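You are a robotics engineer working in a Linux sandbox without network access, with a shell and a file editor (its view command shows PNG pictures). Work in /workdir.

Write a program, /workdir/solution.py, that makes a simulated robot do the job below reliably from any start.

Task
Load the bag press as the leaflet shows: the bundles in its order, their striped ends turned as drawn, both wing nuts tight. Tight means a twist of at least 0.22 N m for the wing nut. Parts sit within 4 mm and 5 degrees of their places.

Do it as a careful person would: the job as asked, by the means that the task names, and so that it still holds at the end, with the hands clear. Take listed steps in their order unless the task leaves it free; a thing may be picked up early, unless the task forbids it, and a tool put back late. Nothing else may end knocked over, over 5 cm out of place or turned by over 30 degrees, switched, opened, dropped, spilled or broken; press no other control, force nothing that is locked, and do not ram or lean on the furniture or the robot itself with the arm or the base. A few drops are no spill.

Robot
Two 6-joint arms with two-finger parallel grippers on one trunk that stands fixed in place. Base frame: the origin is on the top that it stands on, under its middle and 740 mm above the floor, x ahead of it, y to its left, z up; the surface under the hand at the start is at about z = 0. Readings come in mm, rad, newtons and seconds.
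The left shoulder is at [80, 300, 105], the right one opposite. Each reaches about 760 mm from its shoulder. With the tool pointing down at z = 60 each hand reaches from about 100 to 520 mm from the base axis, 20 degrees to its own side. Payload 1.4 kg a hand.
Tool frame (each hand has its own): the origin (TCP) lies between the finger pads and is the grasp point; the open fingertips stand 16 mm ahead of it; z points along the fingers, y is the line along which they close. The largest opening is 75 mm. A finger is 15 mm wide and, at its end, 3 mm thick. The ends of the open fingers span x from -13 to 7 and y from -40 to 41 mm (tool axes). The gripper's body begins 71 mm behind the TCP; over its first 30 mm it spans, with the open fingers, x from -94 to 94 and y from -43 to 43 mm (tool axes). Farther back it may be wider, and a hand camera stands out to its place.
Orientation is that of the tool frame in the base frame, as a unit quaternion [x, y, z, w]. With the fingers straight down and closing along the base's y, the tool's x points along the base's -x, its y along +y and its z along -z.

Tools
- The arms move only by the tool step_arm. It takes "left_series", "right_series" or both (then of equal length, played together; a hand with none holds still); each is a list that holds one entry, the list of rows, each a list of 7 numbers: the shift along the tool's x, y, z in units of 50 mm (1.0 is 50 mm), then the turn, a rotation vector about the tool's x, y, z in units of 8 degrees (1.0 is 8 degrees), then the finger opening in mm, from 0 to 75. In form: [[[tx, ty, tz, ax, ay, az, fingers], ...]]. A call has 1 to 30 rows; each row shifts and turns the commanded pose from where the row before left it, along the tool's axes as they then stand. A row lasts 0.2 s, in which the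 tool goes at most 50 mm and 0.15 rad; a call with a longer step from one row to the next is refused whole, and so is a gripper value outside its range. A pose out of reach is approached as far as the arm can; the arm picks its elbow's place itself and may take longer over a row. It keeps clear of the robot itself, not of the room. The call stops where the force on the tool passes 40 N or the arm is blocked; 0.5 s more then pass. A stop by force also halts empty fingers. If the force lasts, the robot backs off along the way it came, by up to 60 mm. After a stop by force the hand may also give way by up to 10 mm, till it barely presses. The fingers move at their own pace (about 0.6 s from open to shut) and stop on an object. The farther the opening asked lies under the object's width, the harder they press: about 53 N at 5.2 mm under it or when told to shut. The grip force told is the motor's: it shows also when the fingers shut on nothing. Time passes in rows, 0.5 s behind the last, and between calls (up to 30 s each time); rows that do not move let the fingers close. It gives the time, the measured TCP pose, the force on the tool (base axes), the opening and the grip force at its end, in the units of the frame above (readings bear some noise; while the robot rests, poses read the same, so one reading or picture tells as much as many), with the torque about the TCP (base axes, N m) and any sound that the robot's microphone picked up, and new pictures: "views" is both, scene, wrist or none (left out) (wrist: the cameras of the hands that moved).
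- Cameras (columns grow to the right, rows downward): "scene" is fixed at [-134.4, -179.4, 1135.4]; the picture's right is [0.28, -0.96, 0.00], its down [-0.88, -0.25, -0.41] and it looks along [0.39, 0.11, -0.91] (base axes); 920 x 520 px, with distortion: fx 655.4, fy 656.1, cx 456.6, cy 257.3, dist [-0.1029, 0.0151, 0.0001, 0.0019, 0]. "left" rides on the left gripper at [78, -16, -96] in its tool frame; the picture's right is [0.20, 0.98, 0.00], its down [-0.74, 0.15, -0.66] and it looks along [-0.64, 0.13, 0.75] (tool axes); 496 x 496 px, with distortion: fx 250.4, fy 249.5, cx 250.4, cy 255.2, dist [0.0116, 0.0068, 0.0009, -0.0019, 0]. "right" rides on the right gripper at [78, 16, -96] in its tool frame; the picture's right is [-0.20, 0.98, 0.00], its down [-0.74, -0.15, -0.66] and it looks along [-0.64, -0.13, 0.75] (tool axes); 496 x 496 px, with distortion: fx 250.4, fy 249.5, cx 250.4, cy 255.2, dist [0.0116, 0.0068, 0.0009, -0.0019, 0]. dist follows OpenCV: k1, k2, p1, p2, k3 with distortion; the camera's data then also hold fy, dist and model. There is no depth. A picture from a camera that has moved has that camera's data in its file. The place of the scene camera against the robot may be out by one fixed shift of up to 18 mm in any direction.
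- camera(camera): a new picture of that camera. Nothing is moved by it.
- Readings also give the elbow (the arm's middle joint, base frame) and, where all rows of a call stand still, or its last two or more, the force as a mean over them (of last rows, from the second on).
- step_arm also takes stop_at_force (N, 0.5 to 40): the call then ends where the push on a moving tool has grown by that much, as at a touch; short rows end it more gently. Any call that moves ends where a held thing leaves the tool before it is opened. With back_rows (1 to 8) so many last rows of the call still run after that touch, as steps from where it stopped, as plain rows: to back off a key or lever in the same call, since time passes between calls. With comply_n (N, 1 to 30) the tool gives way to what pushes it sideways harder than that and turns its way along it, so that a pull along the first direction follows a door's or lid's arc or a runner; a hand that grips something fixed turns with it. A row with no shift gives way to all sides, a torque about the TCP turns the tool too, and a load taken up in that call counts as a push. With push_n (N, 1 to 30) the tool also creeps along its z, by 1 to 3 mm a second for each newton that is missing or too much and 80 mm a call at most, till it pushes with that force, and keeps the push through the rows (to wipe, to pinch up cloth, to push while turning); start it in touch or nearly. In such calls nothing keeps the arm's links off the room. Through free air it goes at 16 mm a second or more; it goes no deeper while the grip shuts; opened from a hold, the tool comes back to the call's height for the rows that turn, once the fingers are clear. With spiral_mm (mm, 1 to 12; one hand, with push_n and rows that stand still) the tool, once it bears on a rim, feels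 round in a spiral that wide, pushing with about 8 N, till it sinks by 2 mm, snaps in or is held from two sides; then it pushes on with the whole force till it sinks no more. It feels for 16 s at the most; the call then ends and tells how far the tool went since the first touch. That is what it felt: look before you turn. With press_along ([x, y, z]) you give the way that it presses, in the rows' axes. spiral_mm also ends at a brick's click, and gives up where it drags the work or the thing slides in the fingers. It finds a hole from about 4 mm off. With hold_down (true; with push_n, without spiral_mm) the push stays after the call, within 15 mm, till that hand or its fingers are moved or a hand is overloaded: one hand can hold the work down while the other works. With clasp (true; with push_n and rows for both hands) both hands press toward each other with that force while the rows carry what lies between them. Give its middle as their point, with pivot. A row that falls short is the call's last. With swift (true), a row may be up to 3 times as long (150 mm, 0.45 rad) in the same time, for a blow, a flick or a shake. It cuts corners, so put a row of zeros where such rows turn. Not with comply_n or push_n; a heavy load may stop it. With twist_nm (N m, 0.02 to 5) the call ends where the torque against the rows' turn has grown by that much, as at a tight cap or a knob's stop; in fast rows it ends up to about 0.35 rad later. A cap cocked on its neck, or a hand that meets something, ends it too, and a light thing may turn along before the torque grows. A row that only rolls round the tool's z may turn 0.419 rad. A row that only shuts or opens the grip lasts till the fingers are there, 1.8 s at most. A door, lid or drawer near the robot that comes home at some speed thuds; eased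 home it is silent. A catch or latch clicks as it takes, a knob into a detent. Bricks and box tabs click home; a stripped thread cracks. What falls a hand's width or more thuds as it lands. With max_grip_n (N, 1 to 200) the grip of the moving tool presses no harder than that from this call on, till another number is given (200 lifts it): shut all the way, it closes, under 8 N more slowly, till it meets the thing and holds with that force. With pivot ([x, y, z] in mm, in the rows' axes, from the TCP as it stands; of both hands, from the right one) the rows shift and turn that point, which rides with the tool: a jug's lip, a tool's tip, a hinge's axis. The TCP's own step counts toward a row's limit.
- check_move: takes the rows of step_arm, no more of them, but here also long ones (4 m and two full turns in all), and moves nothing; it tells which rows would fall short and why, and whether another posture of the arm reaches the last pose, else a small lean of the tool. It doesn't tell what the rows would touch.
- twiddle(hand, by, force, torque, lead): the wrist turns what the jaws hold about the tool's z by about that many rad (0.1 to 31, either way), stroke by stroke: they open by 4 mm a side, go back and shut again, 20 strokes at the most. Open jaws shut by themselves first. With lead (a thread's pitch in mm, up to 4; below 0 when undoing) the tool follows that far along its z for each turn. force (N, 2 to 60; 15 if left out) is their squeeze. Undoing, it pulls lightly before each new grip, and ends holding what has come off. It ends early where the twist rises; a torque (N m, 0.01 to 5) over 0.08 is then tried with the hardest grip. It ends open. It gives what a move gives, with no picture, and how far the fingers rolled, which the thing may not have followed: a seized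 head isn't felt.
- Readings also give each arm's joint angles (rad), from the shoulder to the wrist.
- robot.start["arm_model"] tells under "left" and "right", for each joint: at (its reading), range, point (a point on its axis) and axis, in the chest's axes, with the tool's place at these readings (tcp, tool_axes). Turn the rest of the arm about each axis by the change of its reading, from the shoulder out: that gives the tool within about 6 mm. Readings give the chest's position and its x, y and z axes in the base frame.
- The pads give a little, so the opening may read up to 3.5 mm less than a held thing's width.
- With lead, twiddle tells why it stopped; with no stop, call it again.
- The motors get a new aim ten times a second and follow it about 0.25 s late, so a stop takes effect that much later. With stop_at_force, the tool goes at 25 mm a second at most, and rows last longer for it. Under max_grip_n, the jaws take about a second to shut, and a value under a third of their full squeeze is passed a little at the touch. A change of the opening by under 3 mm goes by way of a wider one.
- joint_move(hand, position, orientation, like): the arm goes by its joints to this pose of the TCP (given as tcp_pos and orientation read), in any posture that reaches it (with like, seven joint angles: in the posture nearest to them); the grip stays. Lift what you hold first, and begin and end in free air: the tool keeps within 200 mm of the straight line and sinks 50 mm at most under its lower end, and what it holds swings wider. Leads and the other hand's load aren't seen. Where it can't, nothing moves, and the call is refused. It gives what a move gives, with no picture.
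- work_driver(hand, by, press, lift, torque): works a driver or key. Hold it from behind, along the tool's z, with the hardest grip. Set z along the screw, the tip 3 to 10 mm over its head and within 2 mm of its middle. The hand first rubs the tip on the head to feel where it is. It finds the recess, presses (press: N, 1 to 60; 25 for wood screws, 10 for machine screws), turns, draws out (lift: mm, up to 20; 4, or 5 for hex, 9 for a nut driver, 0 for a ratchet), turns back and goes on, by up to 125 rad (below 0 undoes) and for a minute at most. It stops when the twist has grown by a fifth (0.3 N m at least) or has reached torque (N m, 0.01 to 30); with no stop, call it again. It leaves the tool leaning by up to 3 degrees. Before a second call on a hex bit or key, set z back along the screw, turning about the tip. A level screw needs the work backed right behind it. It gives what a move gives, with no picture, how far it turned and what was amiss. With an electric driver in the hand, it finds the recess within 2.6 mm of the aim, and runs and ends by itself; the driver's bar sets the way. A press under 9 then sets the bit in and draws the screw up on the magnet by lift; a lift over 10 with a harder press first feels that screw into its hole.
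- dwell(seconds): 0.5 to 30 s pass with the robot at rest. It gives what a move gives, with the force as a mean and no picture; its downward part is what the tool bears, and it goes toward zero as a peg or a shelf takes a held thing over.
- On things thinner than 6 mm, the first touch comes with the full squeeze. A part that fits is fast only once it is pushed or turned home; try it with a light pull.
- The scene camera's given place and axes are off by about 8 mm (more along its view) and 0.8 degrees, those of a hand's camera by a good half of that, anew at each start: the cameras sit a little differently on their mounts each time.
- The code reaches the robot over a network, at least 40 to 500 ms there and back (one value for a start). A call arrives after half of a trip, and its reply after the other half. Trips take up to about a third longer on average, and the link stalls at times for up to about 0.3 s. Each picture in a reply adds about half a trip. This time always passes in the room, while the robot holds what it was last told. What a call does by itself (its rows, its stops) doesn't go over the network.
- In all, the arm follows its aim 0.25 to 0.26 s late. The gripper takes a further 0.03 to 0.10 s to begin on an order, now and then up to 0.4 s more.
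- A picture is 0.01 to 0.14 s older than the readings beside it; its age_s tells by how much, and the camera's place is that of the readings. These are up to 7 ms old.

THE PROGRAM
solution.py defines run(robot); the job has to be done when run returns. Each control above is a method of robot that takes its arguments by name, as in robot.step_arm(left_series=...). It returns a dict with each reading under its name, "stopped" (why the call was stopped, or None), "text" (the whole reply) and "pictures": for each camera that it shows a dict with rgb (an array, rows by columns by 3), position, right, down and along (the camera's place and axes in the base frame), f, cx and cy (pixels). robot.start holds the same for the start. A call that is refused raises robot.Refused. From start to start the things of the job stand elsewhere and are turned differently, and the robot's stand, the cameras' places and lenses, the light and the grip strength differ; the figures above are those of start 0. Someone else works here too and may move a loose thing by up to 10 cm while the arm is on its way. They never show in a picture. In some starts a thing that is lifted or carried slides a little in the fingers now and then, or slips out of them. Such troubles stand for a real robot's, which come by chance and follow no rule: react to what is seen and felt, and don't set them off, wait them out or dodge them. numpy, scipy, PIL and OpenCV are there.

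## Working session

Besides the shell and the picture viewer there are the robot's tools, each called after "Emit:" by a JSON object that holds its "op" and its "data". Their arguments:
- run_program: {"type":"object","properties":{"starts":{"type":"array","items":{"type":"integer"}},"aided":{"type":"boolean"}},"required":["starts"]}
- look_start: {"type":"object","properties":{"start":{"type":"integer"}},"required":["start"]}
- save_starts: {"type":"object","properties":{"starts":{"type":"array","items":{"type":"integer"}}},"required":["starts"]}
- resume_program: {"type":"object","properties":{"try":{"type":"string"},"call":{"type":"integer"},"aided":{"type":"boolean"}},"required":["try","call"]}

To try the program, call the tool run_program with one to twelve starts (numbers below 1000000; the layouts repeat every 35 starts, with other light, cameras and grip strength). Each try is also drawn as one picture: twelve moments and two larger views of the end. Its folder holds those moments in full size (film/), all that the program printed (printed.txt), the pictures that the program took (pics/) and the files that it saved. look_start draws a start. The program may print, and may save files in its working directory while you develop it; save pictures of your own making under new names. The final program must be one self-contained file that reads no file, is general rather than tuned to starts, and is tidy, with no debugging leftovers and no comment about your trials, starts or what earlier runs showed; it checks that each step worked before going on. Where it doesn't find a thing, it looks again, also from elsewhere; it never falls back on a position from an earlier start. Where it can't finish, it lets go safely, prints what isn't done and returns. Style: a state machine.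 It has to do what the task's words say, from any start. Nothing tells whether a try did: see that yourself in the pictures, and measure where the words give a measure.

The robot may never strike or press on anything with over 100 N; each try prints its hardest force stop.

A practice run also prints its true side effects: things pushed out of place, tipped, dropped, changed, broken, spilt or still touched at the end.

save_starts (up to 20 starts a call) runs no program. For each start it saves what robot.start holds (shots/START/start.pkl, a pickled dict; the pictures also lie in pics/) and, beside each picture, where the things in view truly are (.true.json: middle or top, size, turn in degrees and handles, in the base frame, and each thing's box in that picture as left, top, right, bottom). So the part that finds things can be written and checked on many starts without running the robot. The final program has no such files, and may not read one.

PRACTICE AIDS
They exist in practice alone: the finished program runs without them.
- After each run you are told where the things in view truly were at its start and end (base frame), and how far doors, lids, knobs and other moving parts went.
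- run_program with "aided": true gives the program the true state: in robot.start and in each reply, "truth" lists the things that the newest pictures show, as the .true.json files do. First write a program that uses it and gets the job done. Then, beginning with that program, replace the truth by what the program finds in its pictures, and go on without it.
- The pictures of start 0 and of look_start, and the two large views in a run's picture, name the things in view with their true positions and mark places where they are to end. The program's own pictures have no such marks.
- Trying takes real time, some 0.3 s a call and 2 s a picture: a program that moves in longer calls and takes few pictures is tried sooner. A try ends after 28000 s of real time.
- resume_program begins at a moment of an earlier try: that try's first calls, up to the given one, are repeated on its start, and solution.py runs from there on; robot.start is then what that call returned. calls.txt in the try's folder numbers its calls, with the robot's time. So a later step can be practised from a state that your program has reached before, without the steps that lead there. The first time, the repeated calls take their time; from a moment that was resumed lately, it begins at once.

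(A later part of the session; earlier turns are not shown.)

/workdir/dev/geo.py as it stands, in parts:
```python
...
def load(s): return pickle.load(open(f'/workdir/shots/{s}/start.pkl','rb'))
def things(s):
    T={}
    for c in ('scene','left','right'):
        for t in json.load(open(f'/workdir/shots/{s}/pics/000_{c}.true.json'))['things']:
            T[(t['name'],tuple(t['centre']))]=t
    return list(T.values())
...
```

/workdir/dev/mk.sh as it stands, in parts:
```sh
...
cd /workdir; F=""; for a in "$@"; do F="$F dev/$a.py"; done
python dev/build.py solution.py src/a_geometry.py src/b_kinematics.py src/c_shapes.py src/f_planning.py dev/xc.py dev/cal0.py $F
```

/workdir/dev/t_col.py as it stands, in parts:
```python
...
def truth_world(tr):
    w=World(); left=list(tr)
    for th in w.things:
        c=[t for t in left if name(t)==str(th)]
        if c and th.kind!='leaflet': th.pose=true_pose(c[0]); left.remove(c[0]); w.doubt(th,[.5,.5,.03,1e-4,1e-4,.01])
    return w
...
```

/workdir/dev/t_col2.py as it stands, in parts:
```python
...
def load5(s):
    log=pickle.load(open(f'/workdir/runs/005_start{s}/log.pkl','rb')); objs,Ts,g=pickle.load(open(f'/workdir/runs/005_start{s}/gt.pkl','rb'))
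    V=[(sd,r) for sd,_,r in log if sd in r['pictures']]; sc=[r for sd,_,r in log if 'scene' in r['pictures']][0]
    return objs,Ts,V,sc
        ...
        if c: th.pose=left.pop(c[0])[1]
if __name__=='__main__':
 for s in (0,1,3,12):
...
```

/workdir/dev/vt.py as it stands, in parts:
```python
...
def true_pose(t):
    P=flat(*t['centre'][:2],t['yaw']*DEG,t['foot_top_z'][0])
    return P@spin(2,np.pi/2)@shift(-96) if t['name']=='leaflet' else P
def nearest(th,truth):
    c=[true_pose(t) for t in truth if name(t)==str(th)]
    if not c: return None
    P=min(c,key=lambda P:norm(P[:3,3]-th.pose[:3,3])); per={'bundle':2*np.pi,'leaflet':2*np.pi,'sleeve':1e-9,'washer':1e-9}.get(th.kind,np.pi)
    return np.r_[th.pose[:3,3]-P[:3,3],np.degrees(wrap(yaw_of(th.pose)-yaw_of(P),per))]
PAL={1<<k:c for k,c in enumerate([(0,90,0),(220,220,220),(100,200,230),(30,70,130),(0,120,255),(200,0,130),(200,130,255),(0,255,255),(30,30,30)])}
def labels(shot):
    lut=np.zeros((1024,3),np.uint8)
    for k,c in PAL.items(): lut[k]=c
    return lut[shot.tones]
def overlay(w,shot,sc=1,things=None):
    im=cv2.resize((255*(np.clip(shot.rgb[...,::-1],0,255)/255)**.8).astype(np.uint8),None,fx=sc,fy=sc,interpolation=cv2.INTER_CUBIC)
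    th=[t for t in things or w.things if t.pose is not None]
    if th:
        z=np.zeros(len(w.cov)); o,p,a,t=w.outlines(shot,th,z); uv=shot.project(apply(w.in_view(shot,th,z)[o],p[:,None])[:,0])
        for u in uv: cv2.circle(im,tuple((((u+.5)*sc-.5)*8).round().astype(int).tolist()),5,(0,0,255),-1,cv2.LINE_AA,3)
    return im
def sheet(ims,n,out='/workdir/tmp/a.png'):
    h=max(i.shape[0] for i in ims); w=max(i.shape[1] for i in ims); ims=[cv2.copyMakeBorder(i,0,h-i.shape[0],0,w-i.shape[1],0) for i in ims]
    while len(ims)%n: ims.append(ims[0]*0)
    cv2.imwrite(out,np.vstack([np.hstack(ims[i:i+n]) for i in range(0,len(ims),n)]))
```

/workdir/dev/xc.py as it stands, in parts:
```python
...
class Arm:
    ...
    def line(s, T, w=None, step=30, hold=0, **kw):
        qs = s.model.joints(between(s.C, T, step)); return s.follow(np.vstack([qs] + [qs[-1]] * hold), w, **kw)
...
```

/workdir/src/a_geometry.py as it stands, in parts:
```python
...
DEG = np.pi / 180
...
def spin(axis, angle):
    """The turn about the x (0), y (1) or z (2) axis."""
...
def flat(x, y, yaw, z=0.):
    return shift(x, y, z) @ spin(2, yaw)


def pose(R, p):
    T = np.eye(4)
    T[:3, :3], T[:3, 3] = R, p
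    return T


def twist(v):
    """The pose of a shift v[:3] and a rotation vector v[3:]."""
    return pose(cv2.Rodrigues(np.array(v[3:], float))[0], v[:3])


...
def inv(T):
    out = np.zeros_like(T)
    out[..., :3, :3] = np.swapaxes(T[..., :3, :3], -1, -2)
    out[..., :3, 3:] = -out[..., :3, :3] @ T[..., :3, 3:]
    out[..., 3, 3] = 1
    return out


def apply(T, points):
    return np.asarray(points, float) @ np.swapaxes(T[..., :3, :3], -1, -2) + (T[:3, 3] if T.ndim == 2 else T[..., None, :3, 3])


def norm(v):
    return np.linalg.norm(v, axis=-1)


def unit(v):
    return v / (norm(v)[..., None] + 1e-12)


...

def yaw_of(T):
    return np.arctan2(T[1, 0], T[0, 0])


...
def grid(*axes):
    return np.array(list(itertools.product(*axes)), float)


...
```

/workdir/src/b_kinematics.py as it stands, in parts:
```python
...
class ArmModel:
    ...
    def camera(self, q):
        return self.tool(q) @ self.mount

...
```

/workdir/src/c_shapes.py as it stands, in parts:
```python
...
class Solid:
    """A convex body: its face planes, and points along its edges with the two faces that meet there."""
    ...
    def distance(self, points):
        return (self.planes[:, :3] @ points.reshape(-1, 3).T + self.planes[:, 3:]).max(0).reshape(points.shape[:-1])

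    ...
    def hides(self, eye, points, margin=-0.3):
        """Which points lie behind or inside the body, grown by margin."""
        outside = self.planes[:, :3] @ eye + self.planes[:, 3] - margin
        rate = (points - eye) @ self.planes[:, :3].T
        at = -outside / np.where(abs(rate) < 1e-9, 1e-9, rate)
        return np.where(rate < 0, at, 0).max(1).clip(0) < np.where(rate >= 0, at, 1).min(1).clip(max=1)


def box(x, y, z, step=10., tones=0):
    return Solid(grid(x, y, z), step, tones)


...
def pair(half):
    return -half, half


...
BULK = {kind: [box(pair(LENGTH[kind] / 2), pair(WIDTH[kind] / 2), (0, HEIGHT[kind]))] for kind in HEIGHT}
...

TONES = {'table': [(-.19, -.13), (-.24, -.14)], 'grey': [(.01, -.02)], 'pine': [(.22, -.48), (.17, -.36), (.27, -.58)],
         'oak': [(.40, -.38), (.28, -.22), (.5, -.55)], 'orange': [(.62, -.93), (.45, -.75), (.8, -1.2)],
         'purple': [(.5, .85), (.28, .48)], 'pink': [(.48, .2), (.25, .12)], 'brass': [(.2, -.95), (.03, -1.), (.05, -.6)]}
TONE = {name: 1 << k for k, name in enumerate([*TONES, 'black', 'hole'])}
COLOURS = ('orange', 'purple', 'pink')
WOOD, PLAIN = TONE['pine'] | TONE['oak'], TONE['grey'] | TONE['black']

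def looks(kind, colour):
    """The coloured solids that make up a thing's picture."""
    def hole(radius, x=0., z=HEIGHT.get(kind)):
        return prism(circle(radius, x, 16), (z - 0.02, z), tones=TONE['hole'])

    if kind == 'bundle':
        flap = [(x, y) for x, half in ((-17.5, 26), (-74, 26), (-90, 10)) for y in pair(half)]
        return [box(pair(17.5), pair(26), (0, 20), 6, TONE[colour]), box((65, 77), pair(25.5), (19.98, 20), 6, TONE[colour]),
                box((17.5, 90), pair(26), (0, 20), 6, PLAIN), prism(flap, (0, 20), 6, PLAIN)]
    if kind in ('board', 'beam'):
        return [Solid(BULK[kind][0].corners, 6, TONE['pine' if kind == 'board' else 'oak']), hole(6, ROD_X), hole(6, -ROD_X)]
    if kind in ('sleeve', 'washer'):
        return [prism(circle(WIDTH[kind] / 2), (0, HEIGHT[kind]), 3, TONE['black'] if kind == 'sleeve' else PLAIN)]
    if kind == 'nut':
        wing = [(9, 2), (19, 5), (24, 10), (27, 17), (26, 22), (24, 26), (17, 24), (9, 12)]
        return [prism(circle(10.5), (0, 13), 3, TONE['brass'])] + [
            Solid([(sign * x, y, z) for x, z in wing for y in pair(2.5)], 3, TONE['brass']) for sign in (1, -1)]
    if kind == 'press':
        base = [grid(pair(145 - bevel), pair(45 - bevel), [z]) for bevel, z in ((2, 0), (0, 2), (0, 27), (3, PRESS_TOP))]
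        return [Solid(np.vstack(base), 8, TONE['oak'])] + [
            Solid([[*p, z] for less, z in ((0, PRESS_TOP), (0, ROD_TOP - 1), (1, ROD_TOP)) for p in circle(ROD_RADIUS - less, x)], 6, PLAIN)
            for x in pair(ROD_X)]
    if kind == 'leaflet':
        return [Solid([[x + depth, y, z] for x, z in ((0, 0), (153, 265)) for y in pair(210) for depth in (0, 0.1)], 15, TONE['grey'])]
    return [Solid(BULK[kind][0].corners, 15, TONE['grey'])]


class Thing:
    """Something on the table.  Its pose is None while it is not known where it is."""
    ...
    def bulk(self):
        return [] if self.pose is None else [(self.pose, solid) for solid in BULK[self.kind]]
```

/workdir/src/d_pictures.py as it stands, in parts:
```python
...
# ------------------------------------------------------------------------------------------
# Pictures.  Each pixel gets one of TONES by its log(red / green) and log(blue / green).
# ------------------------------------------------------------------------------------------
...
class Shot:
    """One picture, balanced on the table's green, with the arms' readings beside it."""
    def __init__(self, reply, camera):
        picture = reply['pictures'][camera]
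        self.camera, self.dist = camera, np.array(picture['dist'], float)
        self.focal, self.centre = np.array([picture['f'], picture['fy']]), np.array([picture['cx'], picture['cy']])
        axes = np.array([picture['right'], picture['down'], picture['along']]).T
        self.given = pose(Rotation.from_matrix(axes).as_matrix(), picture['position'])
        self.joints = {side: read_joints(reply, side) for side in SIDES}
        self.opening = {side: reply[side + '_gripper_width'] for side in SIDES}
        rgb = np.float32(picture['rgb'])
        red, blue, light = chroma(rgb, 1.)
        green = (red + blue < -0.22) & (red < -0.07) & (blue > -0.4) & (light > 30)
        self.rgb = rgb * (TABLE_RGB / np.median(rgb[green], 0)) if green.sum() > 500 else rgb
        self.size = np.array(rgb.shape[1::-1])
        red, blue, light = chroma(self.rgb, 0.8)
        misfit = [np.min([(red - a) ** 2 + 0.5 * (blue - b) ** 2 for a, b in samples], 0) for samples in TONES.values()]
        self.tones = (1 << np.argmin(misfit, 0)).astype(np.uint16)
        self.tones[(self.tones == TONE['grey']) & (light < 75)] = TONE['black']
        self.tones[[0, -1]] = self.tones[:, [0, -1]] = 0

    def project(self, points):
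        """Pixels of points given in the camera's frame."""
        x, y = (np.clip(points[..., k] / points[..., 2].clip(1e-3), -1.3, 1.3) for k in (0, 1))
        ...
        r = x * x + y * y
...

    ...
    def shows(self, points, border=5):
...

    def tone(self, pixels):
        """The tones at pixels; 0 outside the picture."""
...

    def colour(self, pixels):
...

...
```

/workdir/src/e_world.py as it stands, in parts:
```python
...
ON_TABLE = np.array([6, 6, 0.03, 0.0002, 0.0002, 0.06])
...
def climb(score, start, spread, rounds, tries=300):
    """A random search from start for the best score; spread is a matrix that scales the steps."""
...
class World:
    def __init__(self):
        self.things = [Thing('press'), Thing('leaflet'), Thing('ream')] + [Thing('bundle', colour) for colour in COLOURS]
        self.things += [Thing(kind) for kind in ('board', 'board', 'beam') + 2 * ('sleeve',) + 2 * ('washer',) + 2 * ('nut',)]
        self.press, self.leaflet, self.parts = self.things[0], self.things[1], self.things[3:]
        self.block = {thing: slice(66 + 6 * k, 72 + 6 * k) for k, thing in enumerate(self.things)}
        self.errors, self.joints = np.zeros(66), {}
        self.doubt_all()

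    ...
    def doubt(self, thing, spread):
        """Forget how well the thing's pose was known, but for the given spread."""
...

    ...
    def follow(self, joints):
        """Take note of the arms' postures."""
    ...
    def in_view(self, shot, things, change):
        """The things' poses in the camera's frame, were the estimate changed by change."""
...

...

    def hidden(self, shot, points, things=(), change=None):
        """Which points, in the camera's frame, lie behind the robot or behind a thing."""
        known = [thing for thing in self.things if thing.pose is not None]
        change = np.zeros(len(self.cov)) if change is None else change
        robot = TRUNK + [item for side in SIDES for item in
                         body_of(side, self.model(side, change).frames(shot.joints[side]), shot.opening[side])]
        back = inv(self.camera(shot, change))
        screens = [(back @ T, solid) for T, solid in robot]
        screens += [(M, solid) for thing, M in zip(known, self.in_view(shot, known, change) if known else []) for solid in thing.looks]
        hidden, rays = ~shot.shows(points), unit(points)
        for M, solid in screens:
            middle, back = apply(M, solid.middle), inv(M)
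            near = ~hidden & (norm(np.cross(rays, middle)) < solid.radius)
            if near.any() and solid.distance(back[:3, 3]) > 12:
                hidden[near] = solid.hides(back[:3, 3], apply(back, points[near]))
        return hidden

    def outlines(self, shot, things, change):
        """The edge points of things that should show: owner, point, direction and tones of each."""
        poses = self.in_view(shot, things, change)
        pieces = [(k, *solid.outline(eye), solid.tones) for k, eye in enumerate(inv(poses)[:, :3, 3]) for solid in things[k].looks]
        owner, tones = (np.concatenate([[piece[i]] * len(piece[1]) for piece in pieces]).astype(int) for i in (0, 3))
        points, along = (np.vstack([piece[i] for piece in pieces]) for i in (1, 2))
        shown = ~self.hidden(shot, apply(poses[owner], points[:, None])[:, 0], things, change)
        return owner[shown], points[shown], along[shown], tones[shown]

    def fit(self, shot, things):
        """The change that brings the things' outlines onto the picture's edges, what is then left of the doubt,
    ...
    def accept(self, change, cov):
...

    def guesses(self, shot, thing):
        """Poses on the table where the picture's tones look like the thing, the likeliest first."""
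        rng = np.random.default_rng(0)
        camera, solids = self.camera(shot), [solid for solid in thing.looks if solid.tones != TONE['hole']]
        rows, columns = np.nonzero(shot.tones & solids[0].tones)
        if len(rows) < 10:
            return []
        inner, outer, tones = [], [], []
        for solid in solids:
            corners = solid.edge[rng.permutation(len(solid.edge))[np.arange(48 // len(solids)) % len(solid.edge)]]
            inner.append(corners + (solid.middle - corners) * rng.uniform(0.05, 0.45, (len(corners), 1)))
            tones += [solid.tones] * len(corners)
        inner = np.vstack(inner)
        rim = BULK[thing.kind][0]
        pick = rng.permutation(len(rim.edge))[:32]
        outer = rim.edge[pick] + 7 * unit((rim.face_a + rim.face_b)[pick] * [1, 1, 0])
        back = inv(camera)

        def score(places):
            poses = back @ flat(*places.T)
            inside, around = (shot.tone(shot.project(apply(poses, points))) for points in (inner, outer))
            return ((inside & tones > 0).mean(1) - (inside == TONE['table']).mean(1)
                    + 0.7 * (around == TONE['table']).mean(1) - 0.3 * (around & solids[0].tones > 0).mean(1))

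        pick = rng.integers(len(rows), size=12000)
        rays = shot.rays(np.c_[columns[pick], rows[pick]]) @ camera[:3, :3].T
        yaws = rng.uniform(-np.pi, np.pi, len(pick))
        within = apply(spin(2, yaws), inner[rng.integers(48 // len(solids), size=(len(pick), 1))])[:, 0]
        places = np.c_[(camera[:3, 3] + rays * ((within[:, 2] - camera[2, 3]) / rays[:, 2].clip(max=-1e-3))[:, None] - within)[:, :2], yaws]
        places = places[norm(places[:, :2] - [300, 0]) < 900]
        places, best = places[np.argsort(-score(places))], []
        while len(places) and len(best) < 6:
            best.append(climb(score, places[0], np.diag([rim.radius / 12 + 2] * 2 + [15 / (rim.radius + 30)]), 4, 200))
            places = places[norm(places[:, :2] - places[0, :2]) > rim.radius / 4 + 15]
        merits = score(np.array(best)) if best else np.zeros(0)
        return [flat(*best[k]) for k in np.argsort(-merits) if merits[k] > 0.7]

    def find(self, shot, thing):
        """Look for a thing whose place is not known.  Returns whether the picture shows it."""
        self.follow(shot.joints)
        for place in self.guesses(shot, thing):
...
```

View /workdir/tmp/a.png

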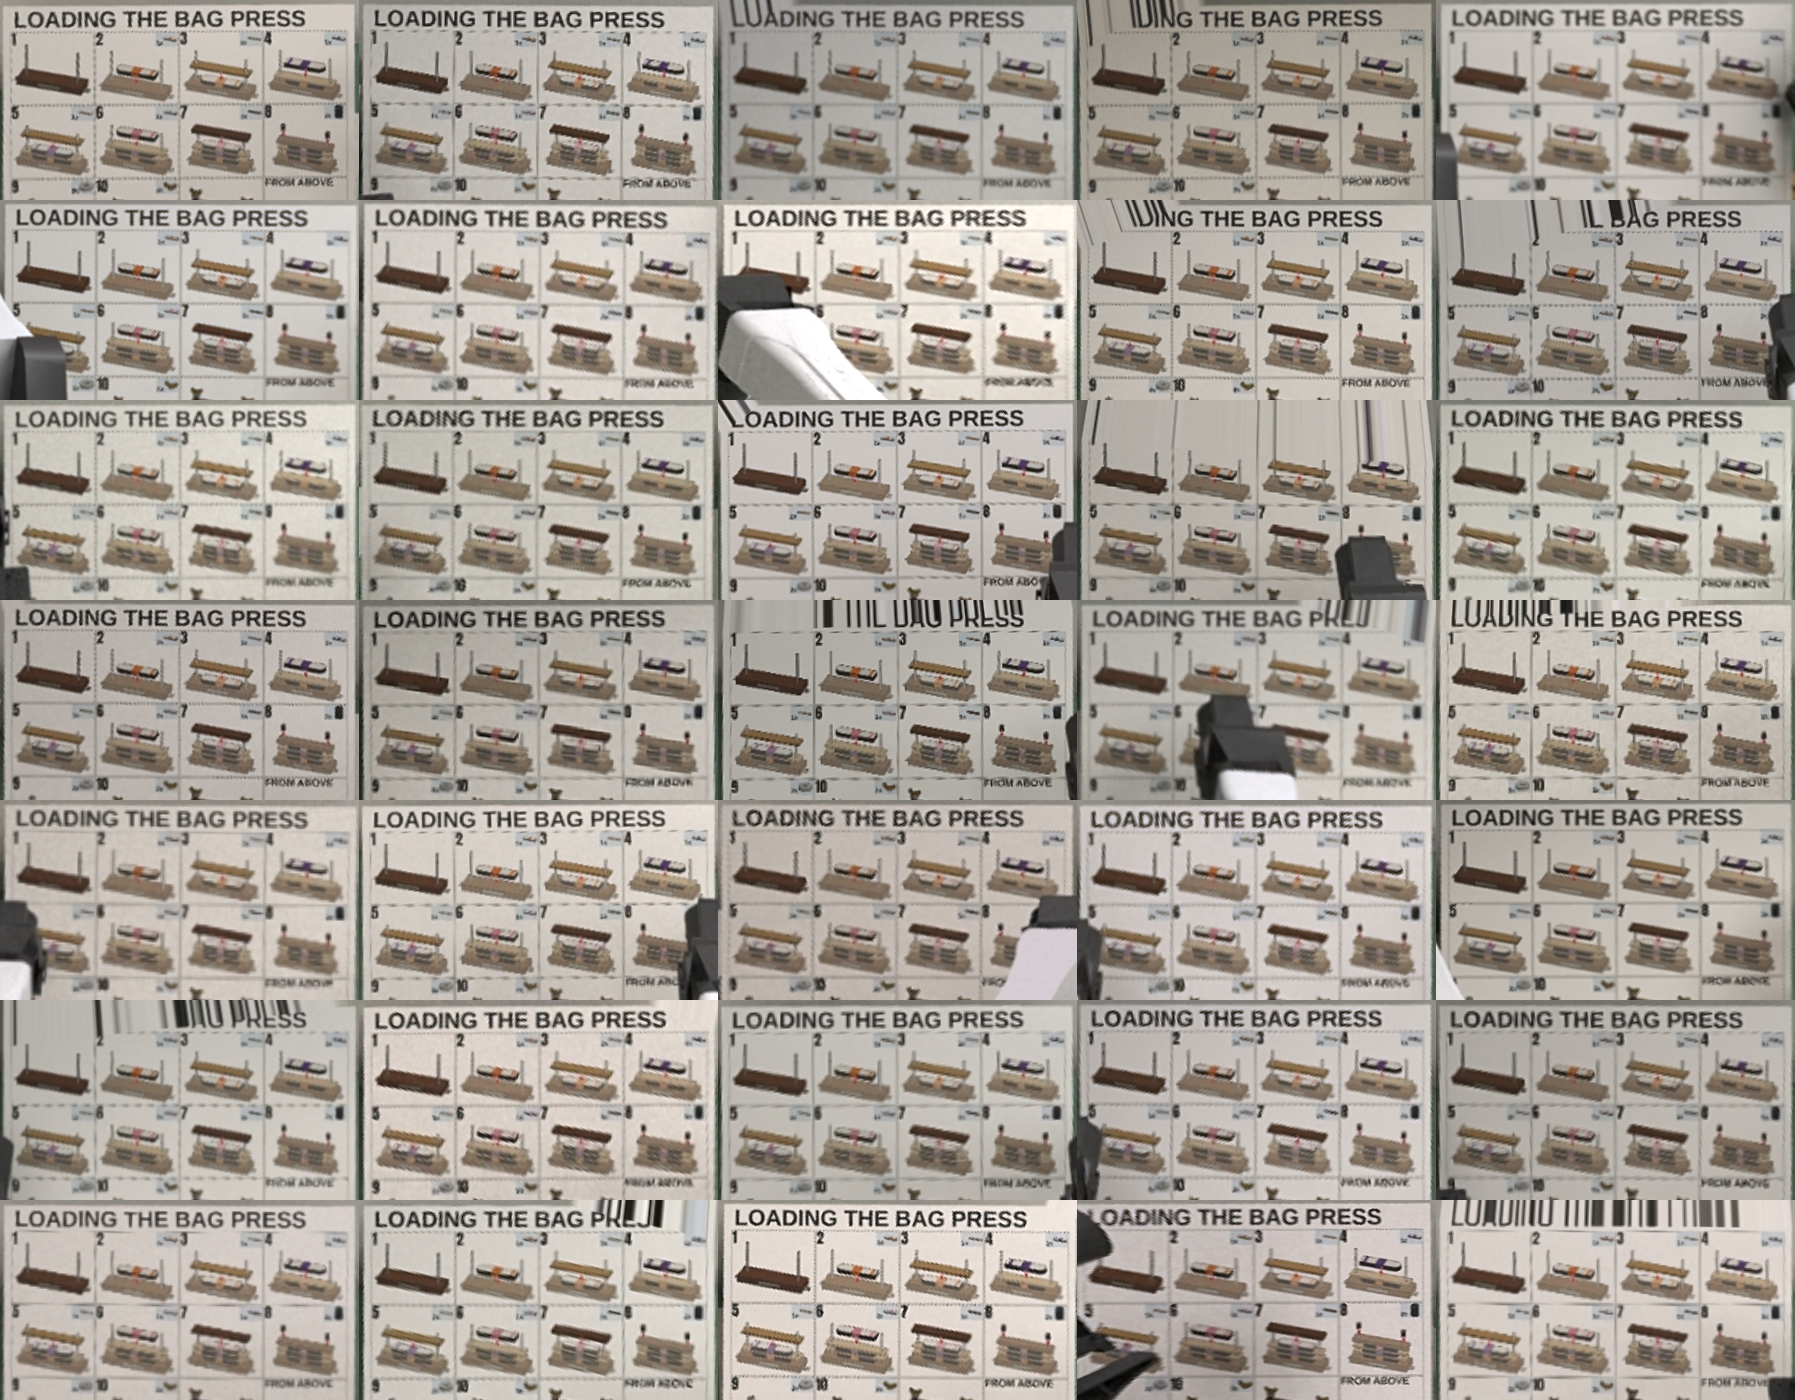

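```bash
cd /workdir && export OMP_NUM_THREADS=1 && python - <<'E'
import re
p='src/c_shapes.py'; s=open(p).read()
a=s.index("TONES = {"); b=s.index("COLOURS =")
s=s[:a]+'''TONES = {'table': [(-.18, -.13, 100), (-.2, -.14, 55)], 'grey': [(.02, -.02, 180), (0., -.01, 105)],
         'black': [(-.01, -.02, 65), (-.07, -.05, 40)], 'pine': [(.21, -.37, 145), (.2, -.44, 110)],
         'oak': [(.32, -.3, 90), (.22, -.3, 48), (.36, -.4, 70)], 'orange': [(.58, -.77, 115), (.48, -.62, 130)],
         'purple': [(.35, .6, 105), (.22, .36, 130)], 'pink': [(.44, .15, 145), (.3, .1, 165)],
         'brass': [(.15, -.6, 90), (.02, -.55, 55), (.12, -.9, 60), (.2, -.75, 130)]}
TONE = {name: 1 << k for k, name in enumerate([*TONES, 'hole'])}
'''+s[b:]
s=s.replace('''    return [Solid(BULK[kind][0].corners, 15, TONE['grey'])]
''','''    return [box(x, pair(100), (0, 30), 15, tones) for x, tones in ((pair(20), WOOD), ((20, 150), PLAIN), ((-150, -20), PLAIN))]
''')
open(p,'w').write(s)
p='src/d_pictures.py'; s=open(p).read()
s=s.replace('''        misfit = [np.min([(red - a) ** 2 + 0.5 * (blue - b) ** 2 for a, b in samples], 0) for samples in TONES.values()]
        self.tones = (1 << np.argmin(misfit, 0)).astype(np.uint16)
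        self.tones[(self.tones == TONE['grey']) & (light < 75)] = TONE['black']
''','''        light = np.log(light)
        misfit = [np.min([(red - a) ** 2 + 0.5 * (blue - b) ** 2 + 0.03 * (light - np.float32(np.log(c))) ** 2 for a, b, c in samples], 0)
                  for samples in TONES.values()]
        self.tones = (1 << np.argmin(misfit, 0)).astype(np.uint16)
''')
s=s.replace("by its log(red / green) and log(blue / green).","by its log(red / green), log(blue / green) and brightness.")
open(p,'w').write(s)
p='dev/vt.py'; s=open(p).read()
s=s.replace("[(0,90,0),(220,220,220),(100,200,230),(30,70,130),(0,120,255),(200,0,130),(200,130,255),(0,255,255),(30,30,30)]","[(0,90,0),(220,220,220),(30,30,30),(100,200,230),(30,70,130),(0,120,255),(200,0,130),(200,130,255),(0,255,255)]")
open(p,'w').write(s)
E
cat > dev/t_lab.py <<'E'
from t_col2 import *
ims=[]
for s in (3,4):
    r=pickle.load(open(f'/workdir/shots/{s}/start.pkl','rb')); ims.append(labels(Shot(r,'scene'))[:496,100:860])
for s,k in ((1,3),(12,30)):
    objs,Ts,V,sc=load5(s); sh=Shot(V[k][1],V[k][0]); ims.append(np.hstack([labels(sh)[:,60:440],overlay(World(),sh)[:,60:440]]))
sheet(ims,2)
E
python dev/t_lab.py
```

```text
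(no output)
```

View /workdir/tmp/a.png

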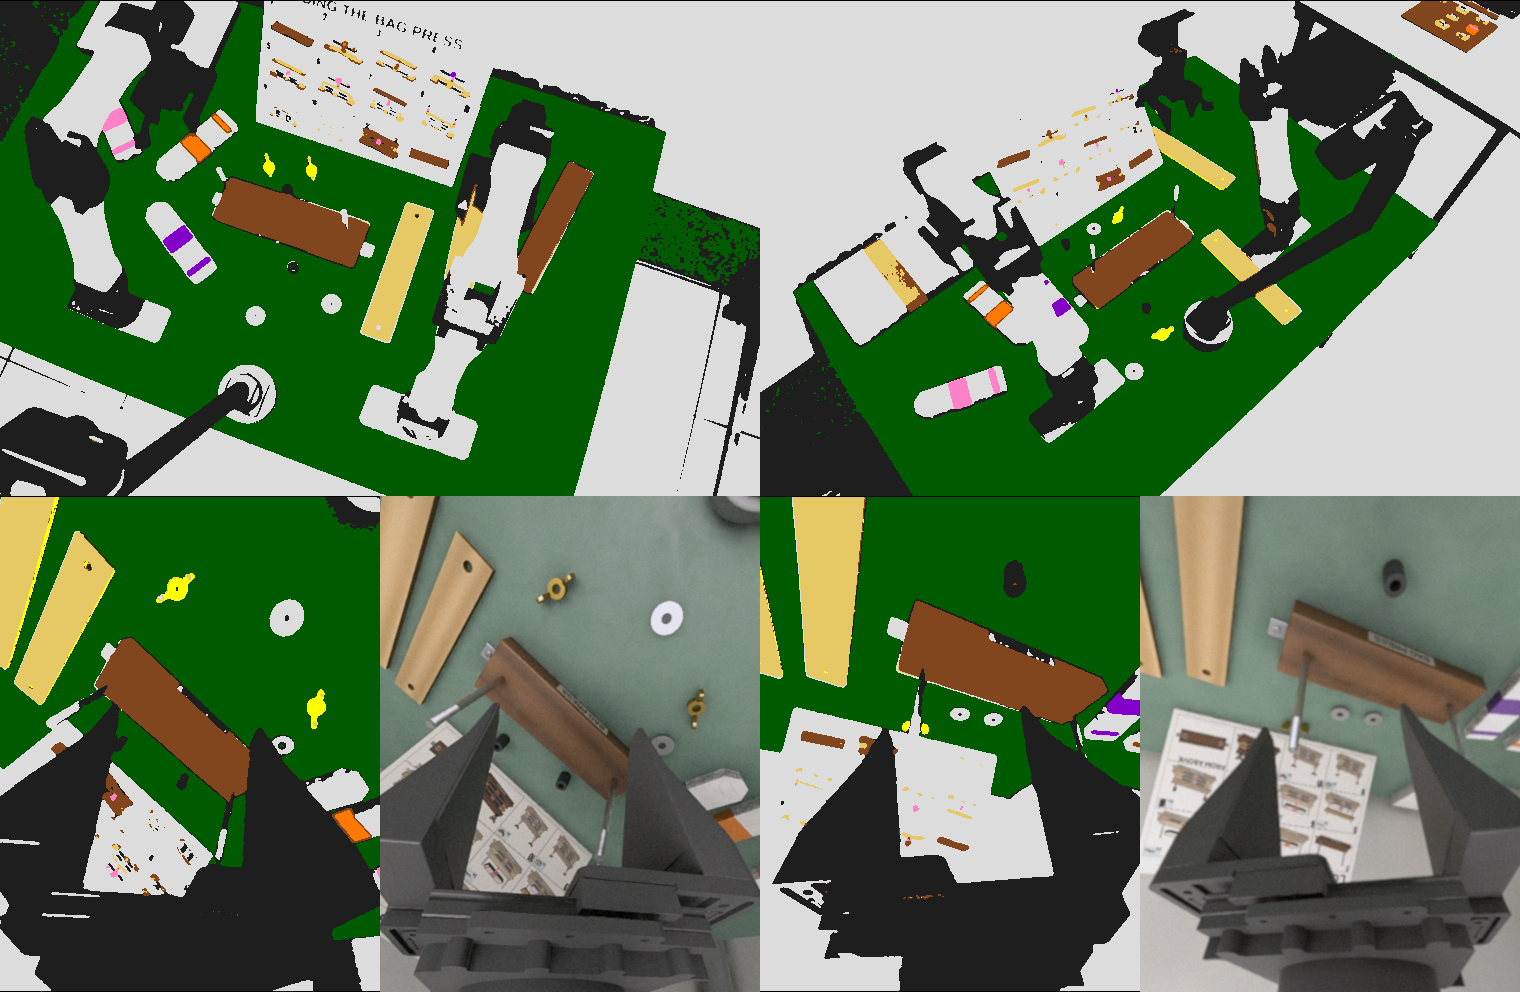

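```bash
cd /workdir && export OMP_NUM_THREADS=1 && cat > dev/t_leaf2.py <<'E'
from t_col import *
acc=[]
for s in (0,1,11,12,14,15,16,20,22,27,28,30,32):
    r=pickle.load(open(f'/workdir/shots/{s}/start.pkl','rb')); sh=Shot(r,'scene'); tr=geo.things(s); w=truth_world(tr)
    th=[t for t in w.things if t.pose is not None and t.kind in('board','beam','washer','nut','bundle')]
    ch,cov,res=w.fit(sh,th); w.accept(ch,cov)
    P=true_pose([t for t in tr if t['name']=='leaflet'][0])
    v,u=np.meshgrid(np.arange(320,-20,-1/3),np.arange(-220,220,1/3),indexing='ij')
    X=apply(inv(w.camera(sh))@P,np.stack([v*.5,-u,v*.866],-1).reshape(-1,3))
    im=sh.colour(sh.project(X).reshape(*u.shape,2)); im=im/np.percentile(im[100:800,100:1200],80,axis=(0,1))*220
    if acc:
        g=lambda a:cv2.GaussianBlur(np.float32(a.mean(2)),(0,0),3); m=np.zeros(im.shape[:2],np.uint8); m[150:930,60:1260]=1
        _,H=cv2.findTransformECC(g(acc[0]),g(im),np.eye(3,dtype=np.float32),cv2.MOTION_HOMOGRAPHY,(3,60,1e-5),m,5)
        im=cv2.warpPerspective(np.float32(im),H,im.shape[1::-1],flags=cv2.WARP_INVERSE_MAP|cv2.INTER_LINEAR); print((cv2.perspectiveTransform(np.float32([[[660,500]]]),H)[0,0]-[660,500]).round()/3,end=' ')
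    acc.append(im)
im=np.clip(np.median(acc,0),0,255).astype(np.uint8)[...,::-1].copy()
for U in range(-200,201,50): cv2.line(im,((U+220)*3,0),((U+220)*3,1020),(255,0,0),1)
for V in range(0,301,50): cv2.line(im,(0,(320-V)*3),(1320,(320-V)*3),(255,0,0),1)
cv2.imwrite('/workdir/tmp/a.png',im)
E
python dev/t_leaf2.py
```

```text
[-0.67  0.  ] [-1.33 -0.33] [ 0.   -0.33] [1.   0.33] [ 0.33 -1.33] [1. 0.] [ 1.33 -0.33] [-0.33 -0.67] [0.33 1.  ] [-0.67 -0.33] [0.33 0.33] [ 2.67 -0.67] 
```

View /workdir/tmp/a.png

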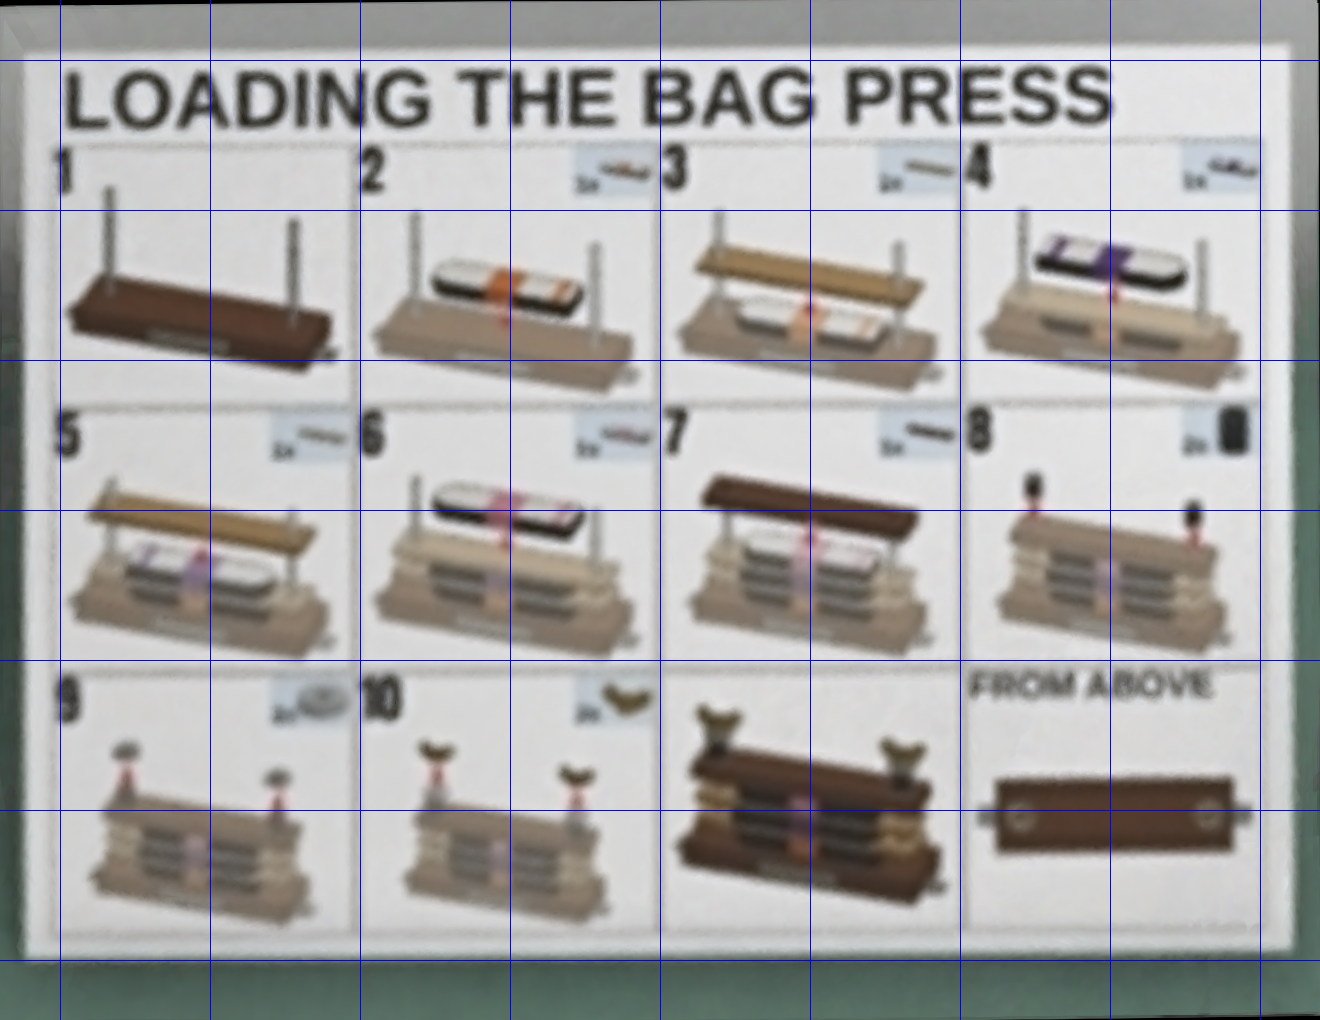

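```bash
cd /workdir && export OMP_NUM_THREADS=1 && python - <<'E'
p='src/c_shapes.py'; s=open(p).read()
a=s.index("        return [Solid([[x + depth, y, z] for x, z in ((0, 0), (153, 265))"); b=s.index("    return [box(x, pair(100), (0, 30), 15, tones)")
s=s[:a]+'''        base = [(-197, 216), (-185, 229), (-109, 216), (-109, 208), (-118, 196), (-197, 210)]
        prints = (base, WOOD), (grid((112, 192), (35, 60)), WOOD), (grid(pair(211), (0, 303)), TONE['grey'])
        return [Solid(np.vstack([on_leaflet(outline), on_leaflet(outline) + [0.1, 0, 0]]), 12, tones) for outline, tones in prints]
'''+s[b:]
s=s.replace('''def looks(kind, colour):''','''def on_leaflet(places):
    """Points of the leaning sheet, from how far they lie to the right of its middle and up from its lower edge."""
    return np.asarray(places) @ [[0, -1, 0], [np.cos(60 * DEG), 0, np.sin(60 * DEG)]]


def looks(kind, colour):''')
open(p,'w').write(s)
p='src/e_world.py'; s=open(p).read()
s=s.replace('''    def hidden(self, shot, points, things=(), change=None):''','''    def hidden(self, shot, points, change=None):''')
s=s.replace('''        screens = [(back @ T, solid) for T, solid in robot]
        screens += [(M, solid) for thing, M in zip(known, self.in_view(shot, known, change) if known else []) for solid in thing.looks]
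        hidden, rays = ~shot.shows(points), unit(points)
        for M, solid in screens:
            middle, back = apply(M, solid.middle), inv(M)
            near = ~hidden & (norm(np.cross(rays, middle)) < solid.radius)
            if near.any() and solid.distance(back[:3, 3]) > 12:
                hidden[near] = solid.hides(back[:3, 3], apply(back, points[near]))
''','''        screens = [(back @ T, solid, 0.012) for T, solid in robot]
        screens += [(M, solid, 0.) for thing, M in zip(known, self.in_view(shot, known, change) if known else []) for solid in thing.looks]
        hidden, rays = ~shot.shows(points), unit(points)
        for M, solid, blur in screens:
            middle, back = apply(M, solid.middle), inv(M)
            margin = blur * norm(middle) - 0.3
            near = ~hidden & (norm(np.cross(rays, middle)) < solid.radius + margin)
            if near.any() and solid.distance(back[:3, 3]) > 12:
                hidden[near] = solid.hides(back[:3, 3], apply(back, points[near]), margin)
''')
s=s.replace("[:, 0], things, change)\n        return owner","[:, 0], change)\n        return owner")
a=s.index("    def guesses(")
s=s[:a]+'''    def guesses(self, shot, thing):
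        """Poses on the table where the picture's tones look like the thing, the likeliest first."""
        rng = np.random.default_rng(0)
        camera, solids = self.camera(shot), [solid for solid in thing.looks if solid.tones != TONE['hole']]
        back, eye, each = inv(camera), camera[:3, 3], 48 // len(solids)
        pixels = rng.permutation(np.argwhere(shot.tones.T & solids[0].tones))[:20000]
        if len(pixels) < 8:
            return []
        rays = shot.rays(pixels) @ camera[:3, :3].T
        rays = rays / -rays[:, 2:].clip(max=-0.01)
        rays = rays[~self.hidden(shot, apply(back, eye + rays * eye[2]))]
        if len(rays) < 8:
            return []
        inner = np.vstack([solid.middle + rng.uniform(0.55, 0.95, (each, 1)) * (np.resize(rng.permutation(solid.edge), (each, 3)) - solid.middle)
                           for solid in solids])
        tones, rim = np.repeat([solid.tones for solid in solids], each), BULK[thing.kind][0]
        outer = rng.permutation(rim.edge + 7 * unit((rim.face_a + rim.face_b) * [1, 1, 0]))[:32]

        def score(places):
            poses = back @ flat(*places.T)
            inside, around = (shot.tone(shot.project(apply(poses, points))) for points in (inner, outer))
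            return ((inside & tones > 0).mean(1) - (inside == TONE['table']).mean(1)
                    + 0.7 * (around == TONE['table']).mean(1) - 0.3 * (around & solids[0].tones > 0).mean(1))

        rays, yaws = rng.choice(rays, 12000), rng.uniform(-np.pi, np.pi, 12000)
        within = apply(spin(2, yaws), rng.choice(inner[:each], (len(yaws), 1)))[:, 0]
        places = np.c_[(eye + rays * (eye[2] - within[:, 2:]) - within)[:, :2], yaws]
        places = places[(norm(places[:, :2] - [300, 0]) < 750) & (places[:, 0] > 0)]
        places, best = places[np.argsort(-score(places))], []
        spread = np.diag([rim.radius / 12 + 2] * 2 + [15 / (rim.radius + 30)])
        while len(places) and len(best) < 5:
            ends = np.array([climb(score, places[0] + [0, 0, turn], spread, 4, 200) for turn in (0, np.pi)])
            best.append(ends[score(ends).argmax()])
            places = places[norm(places[:, :2] - places[0, :2]) > rim.radius / 4 + 15]
        merits = score(np.array(best)) if best else np.zeros(0)
        self.merits = np.sort(merits)[::-1]
        return [flat(*best[k]) for k in np.argsort(-merits) if merits[k] > 0.7]

    def find(self, shot, thing):
        """Look for a thing whose place is not known.  Returns whether the picture shows it."""
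        self.follow(shot.joints)
        for k, place in enumerate(self.guesses(shot, thing)):
            if any(solid.distance(apply(inv(T) @ place, thing.looks[0].middle)) < 3 for rest in self.things for T, solid in rest.bulk()):
                continue
            thing.pose = place
            self.doubt(thing, ON_TABLE * [1, 1, 1, 1, 1, 1 + 4 * (thing.kind == 'nut')])
            change, cov, (sighting,) = self.fit(shot, [thing])
            thing.note = sighting
            sighting.merit = self.merits[k]
            self.notes.append((thing, thing.pose @ twist(change[self.block[thing]]), sighting))
            if sighting.confirmed:
                self.accept(change, cov)
                return True
            thing.pose = None
        return False
'''
s=s.replace("self.errors, self.joints = np.zeros(66), {}","self.errors, self.joints, self.notes = np.zeros(66), {}, []")
s=s.replace('''        self.things = [Thing('press'), Thing('leaflet'), Thing('ream')] + [Thing('bundle', colour) for colour in COLOURS]
        self.things += [Thing(kind) for kind in ('board', 'board', 'beam') + 2 * ('sleeve',) + 2 * ('washer',) + 2 * ('nut',)]
        self.press, self.leaflet, self.parts = self.things[0], self.things[1], self.things[3:]
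''','''        self.press, self.leaflet, self.parts = Thing('press'), Thing('leaflet'), [Thing('bundle', colour) for colour in COLOURS]
        self.parts += [Thing(kind) for kind in ('board', 'board', 'beam', 'nut', 'nut', 'washer', 'washer', 'sleeve', 'sleeve')]
        self.things = [self.press] + self.parts[:6] + [self.leaflet, Thing('ream')] + self.parts[6:]
''')
open(p,'w').write(s)
p='dev/vt.py'; s=open(p).read()
s=s.replace("def nearest(th,truth):","def nearest(th,truth,T=None):\n    T=th.pose if T is None else T").replace("th.pose[:3,3]","T[:3,3]").replace("yaw_of(th.pose)","yaw_of(T)")
s+='''
PRESS={k:c for c,ks in {(330,0):(0,2,7,12,14,15,21,22,26,30,31,32,34),(330,50):(1,3,16),(330,100):(8,11,20,25),(330,150):(28,),(330,200):(23,),(330,-100):(9,17,27),(330,-200):(13,33),(330,-300):(18,),(280,-50):(5,24),(280,0):(19,),(280,50):(10,),(280,100):(29,),(230,0):(4,),(400,80):(6,)}.items() for k in ks}
def truth(s): return geo.things(s if s<40 else s%35)+[dict(name='press',centre=[*PRESS[s%35],15],yaw=47 if s%35==6 else 90,foot_top_z=[0,30])]
'''
open(p,'w').write(s)
E
cat > dev/t_scene.py <<'E'
from vt import *
from multiprocessing import Pool
def one(s):
    r=pickle.load(open(f'/workdir/shots/{s}/start.pkl','rb')); sh=Shot(r,'scene'); w=World(); o=[]; tr=truth(s); R=[]
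    for th in w.things:
        if not w.find(sh,th): o.append(f'{str(th)[:3]}--')
    for th,T,g in w.notes:
        e=nearest(th,tr,T); ok=e is None or norm(e[:2])<40 and abs(e[3])<(12 if th.kind!='nut' else 30)
        R.append((th.kind,ok,g.found,g.bare,g.merit,g.length))
        if g.confirmed and not ok: o.append(f'{str(th)[:3]}:BAD({g.found:.1f},{g.merit:.1f},{g.length:.0f})')
    return s,o,R,overlay(w,sh)
if __name__=='__main__':
    out=Pool(2).map(one,list(map(int,sys.argv[1:])) or range(40))
    print(' | '.join(f'{s} '+' '.join(o) for s,o,_,_ in out if o)); R=[x for o in out for x in o[2]]
    for k in dict.fromkeys(x[0] for x in R):
        for ok in (True,False):
            v=np.array([x[2:] for x in R if x[0]==k and x[1]==ok])
            if len(v): print(k,ok,len(v),*[np.percentile(v[:,i],[0,10,50,90,100]).round(2 if i<3 else 0) for i in (0,2,3)])
    sheet([o[3] for o in out[:4]],2)
E
time python dev/t_scene.py
```

```text
0 pin-- boa-- rea-- | 1 ora-- rea-- sle-- sle-- | 2 pre-- pin-- rea-- sle-- boa:BAD(1.0,0.9,184) bea:BAD(0.4,1.2,321) | 3 pre-- pin-- rea-- sle:BAD(0.5,1.3,22) | 4 pre-- pur-- sle-- sle-- bea:BAD(0.4,1.2,276) was:BAD(0.5,1.2,27) | 5 pre-- bea-- lea-- ora:BAD(0.7,0.9,112) pur:BAD(0.9,1.4,426) pin:BAD(0.6,1.5,193) boa:BAD(0.6,1.5,146) boa:BAD(0.7,0.7,174) rea:BAD(0.5,1.2,412) nut:BAD(0.7,1.5,77) nut:BAD(0.7,1.6,84) was:BAD(0.9,1.7,52) was:BAD(0.4,1.1,46) sle:BAD(0.4,1.3,44) sle:BAD(0.7,1.3,29) | 6 pre-- pur-- lea-- was-- sle:BAD(0.6,1.0,37) | 7 pre-- lea-- nut-- sle-- bea:BAD(0.6,1.0,98) was:BAD(0.5,1.1,36) sle:BAD(0.5,1.2,38) | 8 ora-- pin-- bea-- lea-- sle-- | 9 bea-- lea-- rea-- boa:BAD(0.9,0.8,333) boa:BAD(0.7,0.7,89) | 10 pur-- nut-- sle-- | 11 pre-- pin-- boa-- lea-- rea-- was-- sle-- sle-- ora:BAD(0.7,1.1,159) boa:BAD(0.8,0.7,61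) | 12 boa-- lea-- rea-- | 13 pin-- lea-- pre:BAD(0.7,1.2,307) ora:BAD(0.8,1.5,336) pur:BAD(0.9,1.6,328) boa:BAD(1.0,1.6,180) boa:BAD(1.0,1.1,153) bea:BAD(1.0,1.6,324) rea:BAD(0.5,1.2,523) nut:BAD(0.9,1.7,70) nut:BAD(0.8,1.7,66) was:BAD(1.0,1.7,53) sle:BAD(1.0,1.7,42) sle:BAD(0.9,1.7,42) | 14 ora-- pin-- bea-- sle-- boa:BAD(1.0,1.7,208) boa:BAD(1.0,1.4,64) | 15 rea-- | 16 pre-- ora-- pur-- lea-- bea:BAD(0.4,1.2,281) | 17 pin-- | 18 pre-- lea-- nut-- sle-- bea:BAD(0.5,0.9,148) was:BAD(0.4,1.2,44) | 19 pin-- rea-- | 20 ora-- bea-- lea-- sle-- pur:BAD(0.5,1.0,139) | 21 pre-- pin-- lea-- rea-- sle-- | 22 pin-- lea-- rea-- nut-- was-- was-- sle-- boa:BAD(1.0,1.0,41) | 23 nut-- nut-- was-- | 24 pre-- was-- sle-- sle-- bea:BAD(0.8,1.0,120) | 25 ora-- was-- sle-- sle-- | 26 bea-- lea-- nut-- was:BAD(0.5,1.3,42) | 27 pin-- bea-- was-- boa:BAD(0.9,0.9,265) | 28 ora-- lea-- was-- was-- sle-- sle-- pre:BAD(0.5,1.2,74) bea:BAD(0.4,1.3,273) | 29 ora-- lea-- pre:BAD(1.0,1.2,55) bea:BAD(0.4,1.2,275) was:BAD(0.6,1.3,42) | 30 ora-- pur-- bea-- rea-- | 31 ora-- bea-- sle:BAD(0.6,1.0,38) | 32 pre-- was-- sle-- bea:BAD(0.5,1.2,328) | 33 pre-- lea-- rea-- was-- was-- ora:BAD(0.8,1.0,180) pur:BAD(0.9,1.1,141) pin:BAD(0.5,0.9,155) boa:BAD(0.5,1.4,403) boa:BAD(0.9,1.4,370) bea:BAD(1.0,1.3,504) nut:BAD(0.9,1.6,77) nut:BAD(1.0,1.6,25) sle:BAD(1.0,1.5,60) sle:BAD(0.9,1.5,55) | 34 pre-- pin-- lea-- rea-- sle-- bea:BAD(0.5,1.3,340) | 35 pre-- rea-- boa:BAD(0.9,0.9,336) bea:BAD(0.5,1.2,320) | 36 pre-- pin-- lea-- rea-- was-- sle-- sle-- bea:BAD(0.5,1.3,329) | 37 pre-- pin-- boa-- lea-- rea-- was:BAD(0.4,1.2,37) sle:BAD(0.4,1.1,45) | 38 pre-- ora-- bea-- lea-- sle-- sle-- | 39 pre-- pur-- bea-- lea-- was-- sle-- sle-- was:BAD(0.5,1.2,37)
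press True 19 [0.42 0.71 0.74 0.8  0.83] [1.08 1.12 1.24 1.31 1.36] [272. 376. 509. 539. 568.]
press False 102 [0.02 0.04 0.09 0.19 1.  ] [0.94 1.01 1.08 1.18 1.26] [ 55. 243. 435. 542. 635.]
bundle True 78 [0.6  0.73 0.9  0.95 0.97] [0.92 1.17 1.43 1.59 1.66] [ 53. 133. 268. 352. 401.]
bundle False 61 [0.   0.09 0.23 0.66 0.92] [0.72 0.74 0.83 1.02 1.57] [ 15. 112. 315. 347. 426.]
board True 63 [0.58 0.79 1.   1.   1.  ] [0.79 1.2  1.68 1.7  1.7 ] [ 40.  76. 226. 309. 350.]
board False 20 [0.45 0.5  0.83 1.   1.  ] [0.73 0.74 1.15 1.47 1.7 ] [ 41.  63. 177. 339. 403.]
beam True 16 [0.75 0.87 0.99 1.   1.  ] [0.81 0.92 1.52 1.67 1.68] [ 60.  69. 226. 355. 363.]
beam False 42 [0.1  0.22 0.37 0.58 1.  ] [0.72 0.99 1.22 1.3  1.61] [ 58. 122. 285. 339. 504.]
leaflet True 18 [0.52 0.59 0.63 0.88 0.9 ] [0.94 0.94 1.06 1.13 1.18] [462. 542. 719. 861. 897.]
leaflet False 128 [0.02 0.04 0.08 0.17 0.35] [0.8  0.89 1.   1.13 1.26] [284. 414. 572. 768. 847.]
ream True 23 [0.25 0.47 0.57 0.71 0.94] [1.   1.12 1.36 1.43 1.48] [107. 186. 399. 516. 622.]
ream False 50 [0.04 0.06 0.17 0.25 0.55] [0.83 0.89 0.97 1.12 1.22] [ 91. 257. 482. 634. 808.]
nut True 68 [0.57 0.73 0.84 0.92 1.  ] [1.28 1.52 1.66 1.7  1.7 ] [ 5. 56. 69. 76. 82.]
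nut False 8 [0.07 0.52 0.83 0.96 1.  ] [0.72 1.3  1.61 1.66 1.67] [17. 23. 68. 79. 84.]
washer True 55 [0.76 1.   1.   1.   1.  ] [1.5 1.7 1.7 1.7 1.7] [23. 45. 55. 58. 60.]
washer False 72 [0.   0.08 0.24 0.51 1.  ] [0.99 1.03 1.14 1.28 1.7 ] [12. 37. 48. 61. 68.]
sleeve True 80 [0.52 0.59 0.81 1.   1.  ] [1.24 1.36 1.63 1.7  1.7 ] [10. 32. 42. 46. 50.]
sleeve False 136 [0.   0.03 0.2  0.62 1.  ] [0.98 1.03 1.16 1.31 1.7 ] [ 6. 22. 48. 57. 61.]
real	0m54.713s
user	1m43.649s
sys	0m3.845s
```

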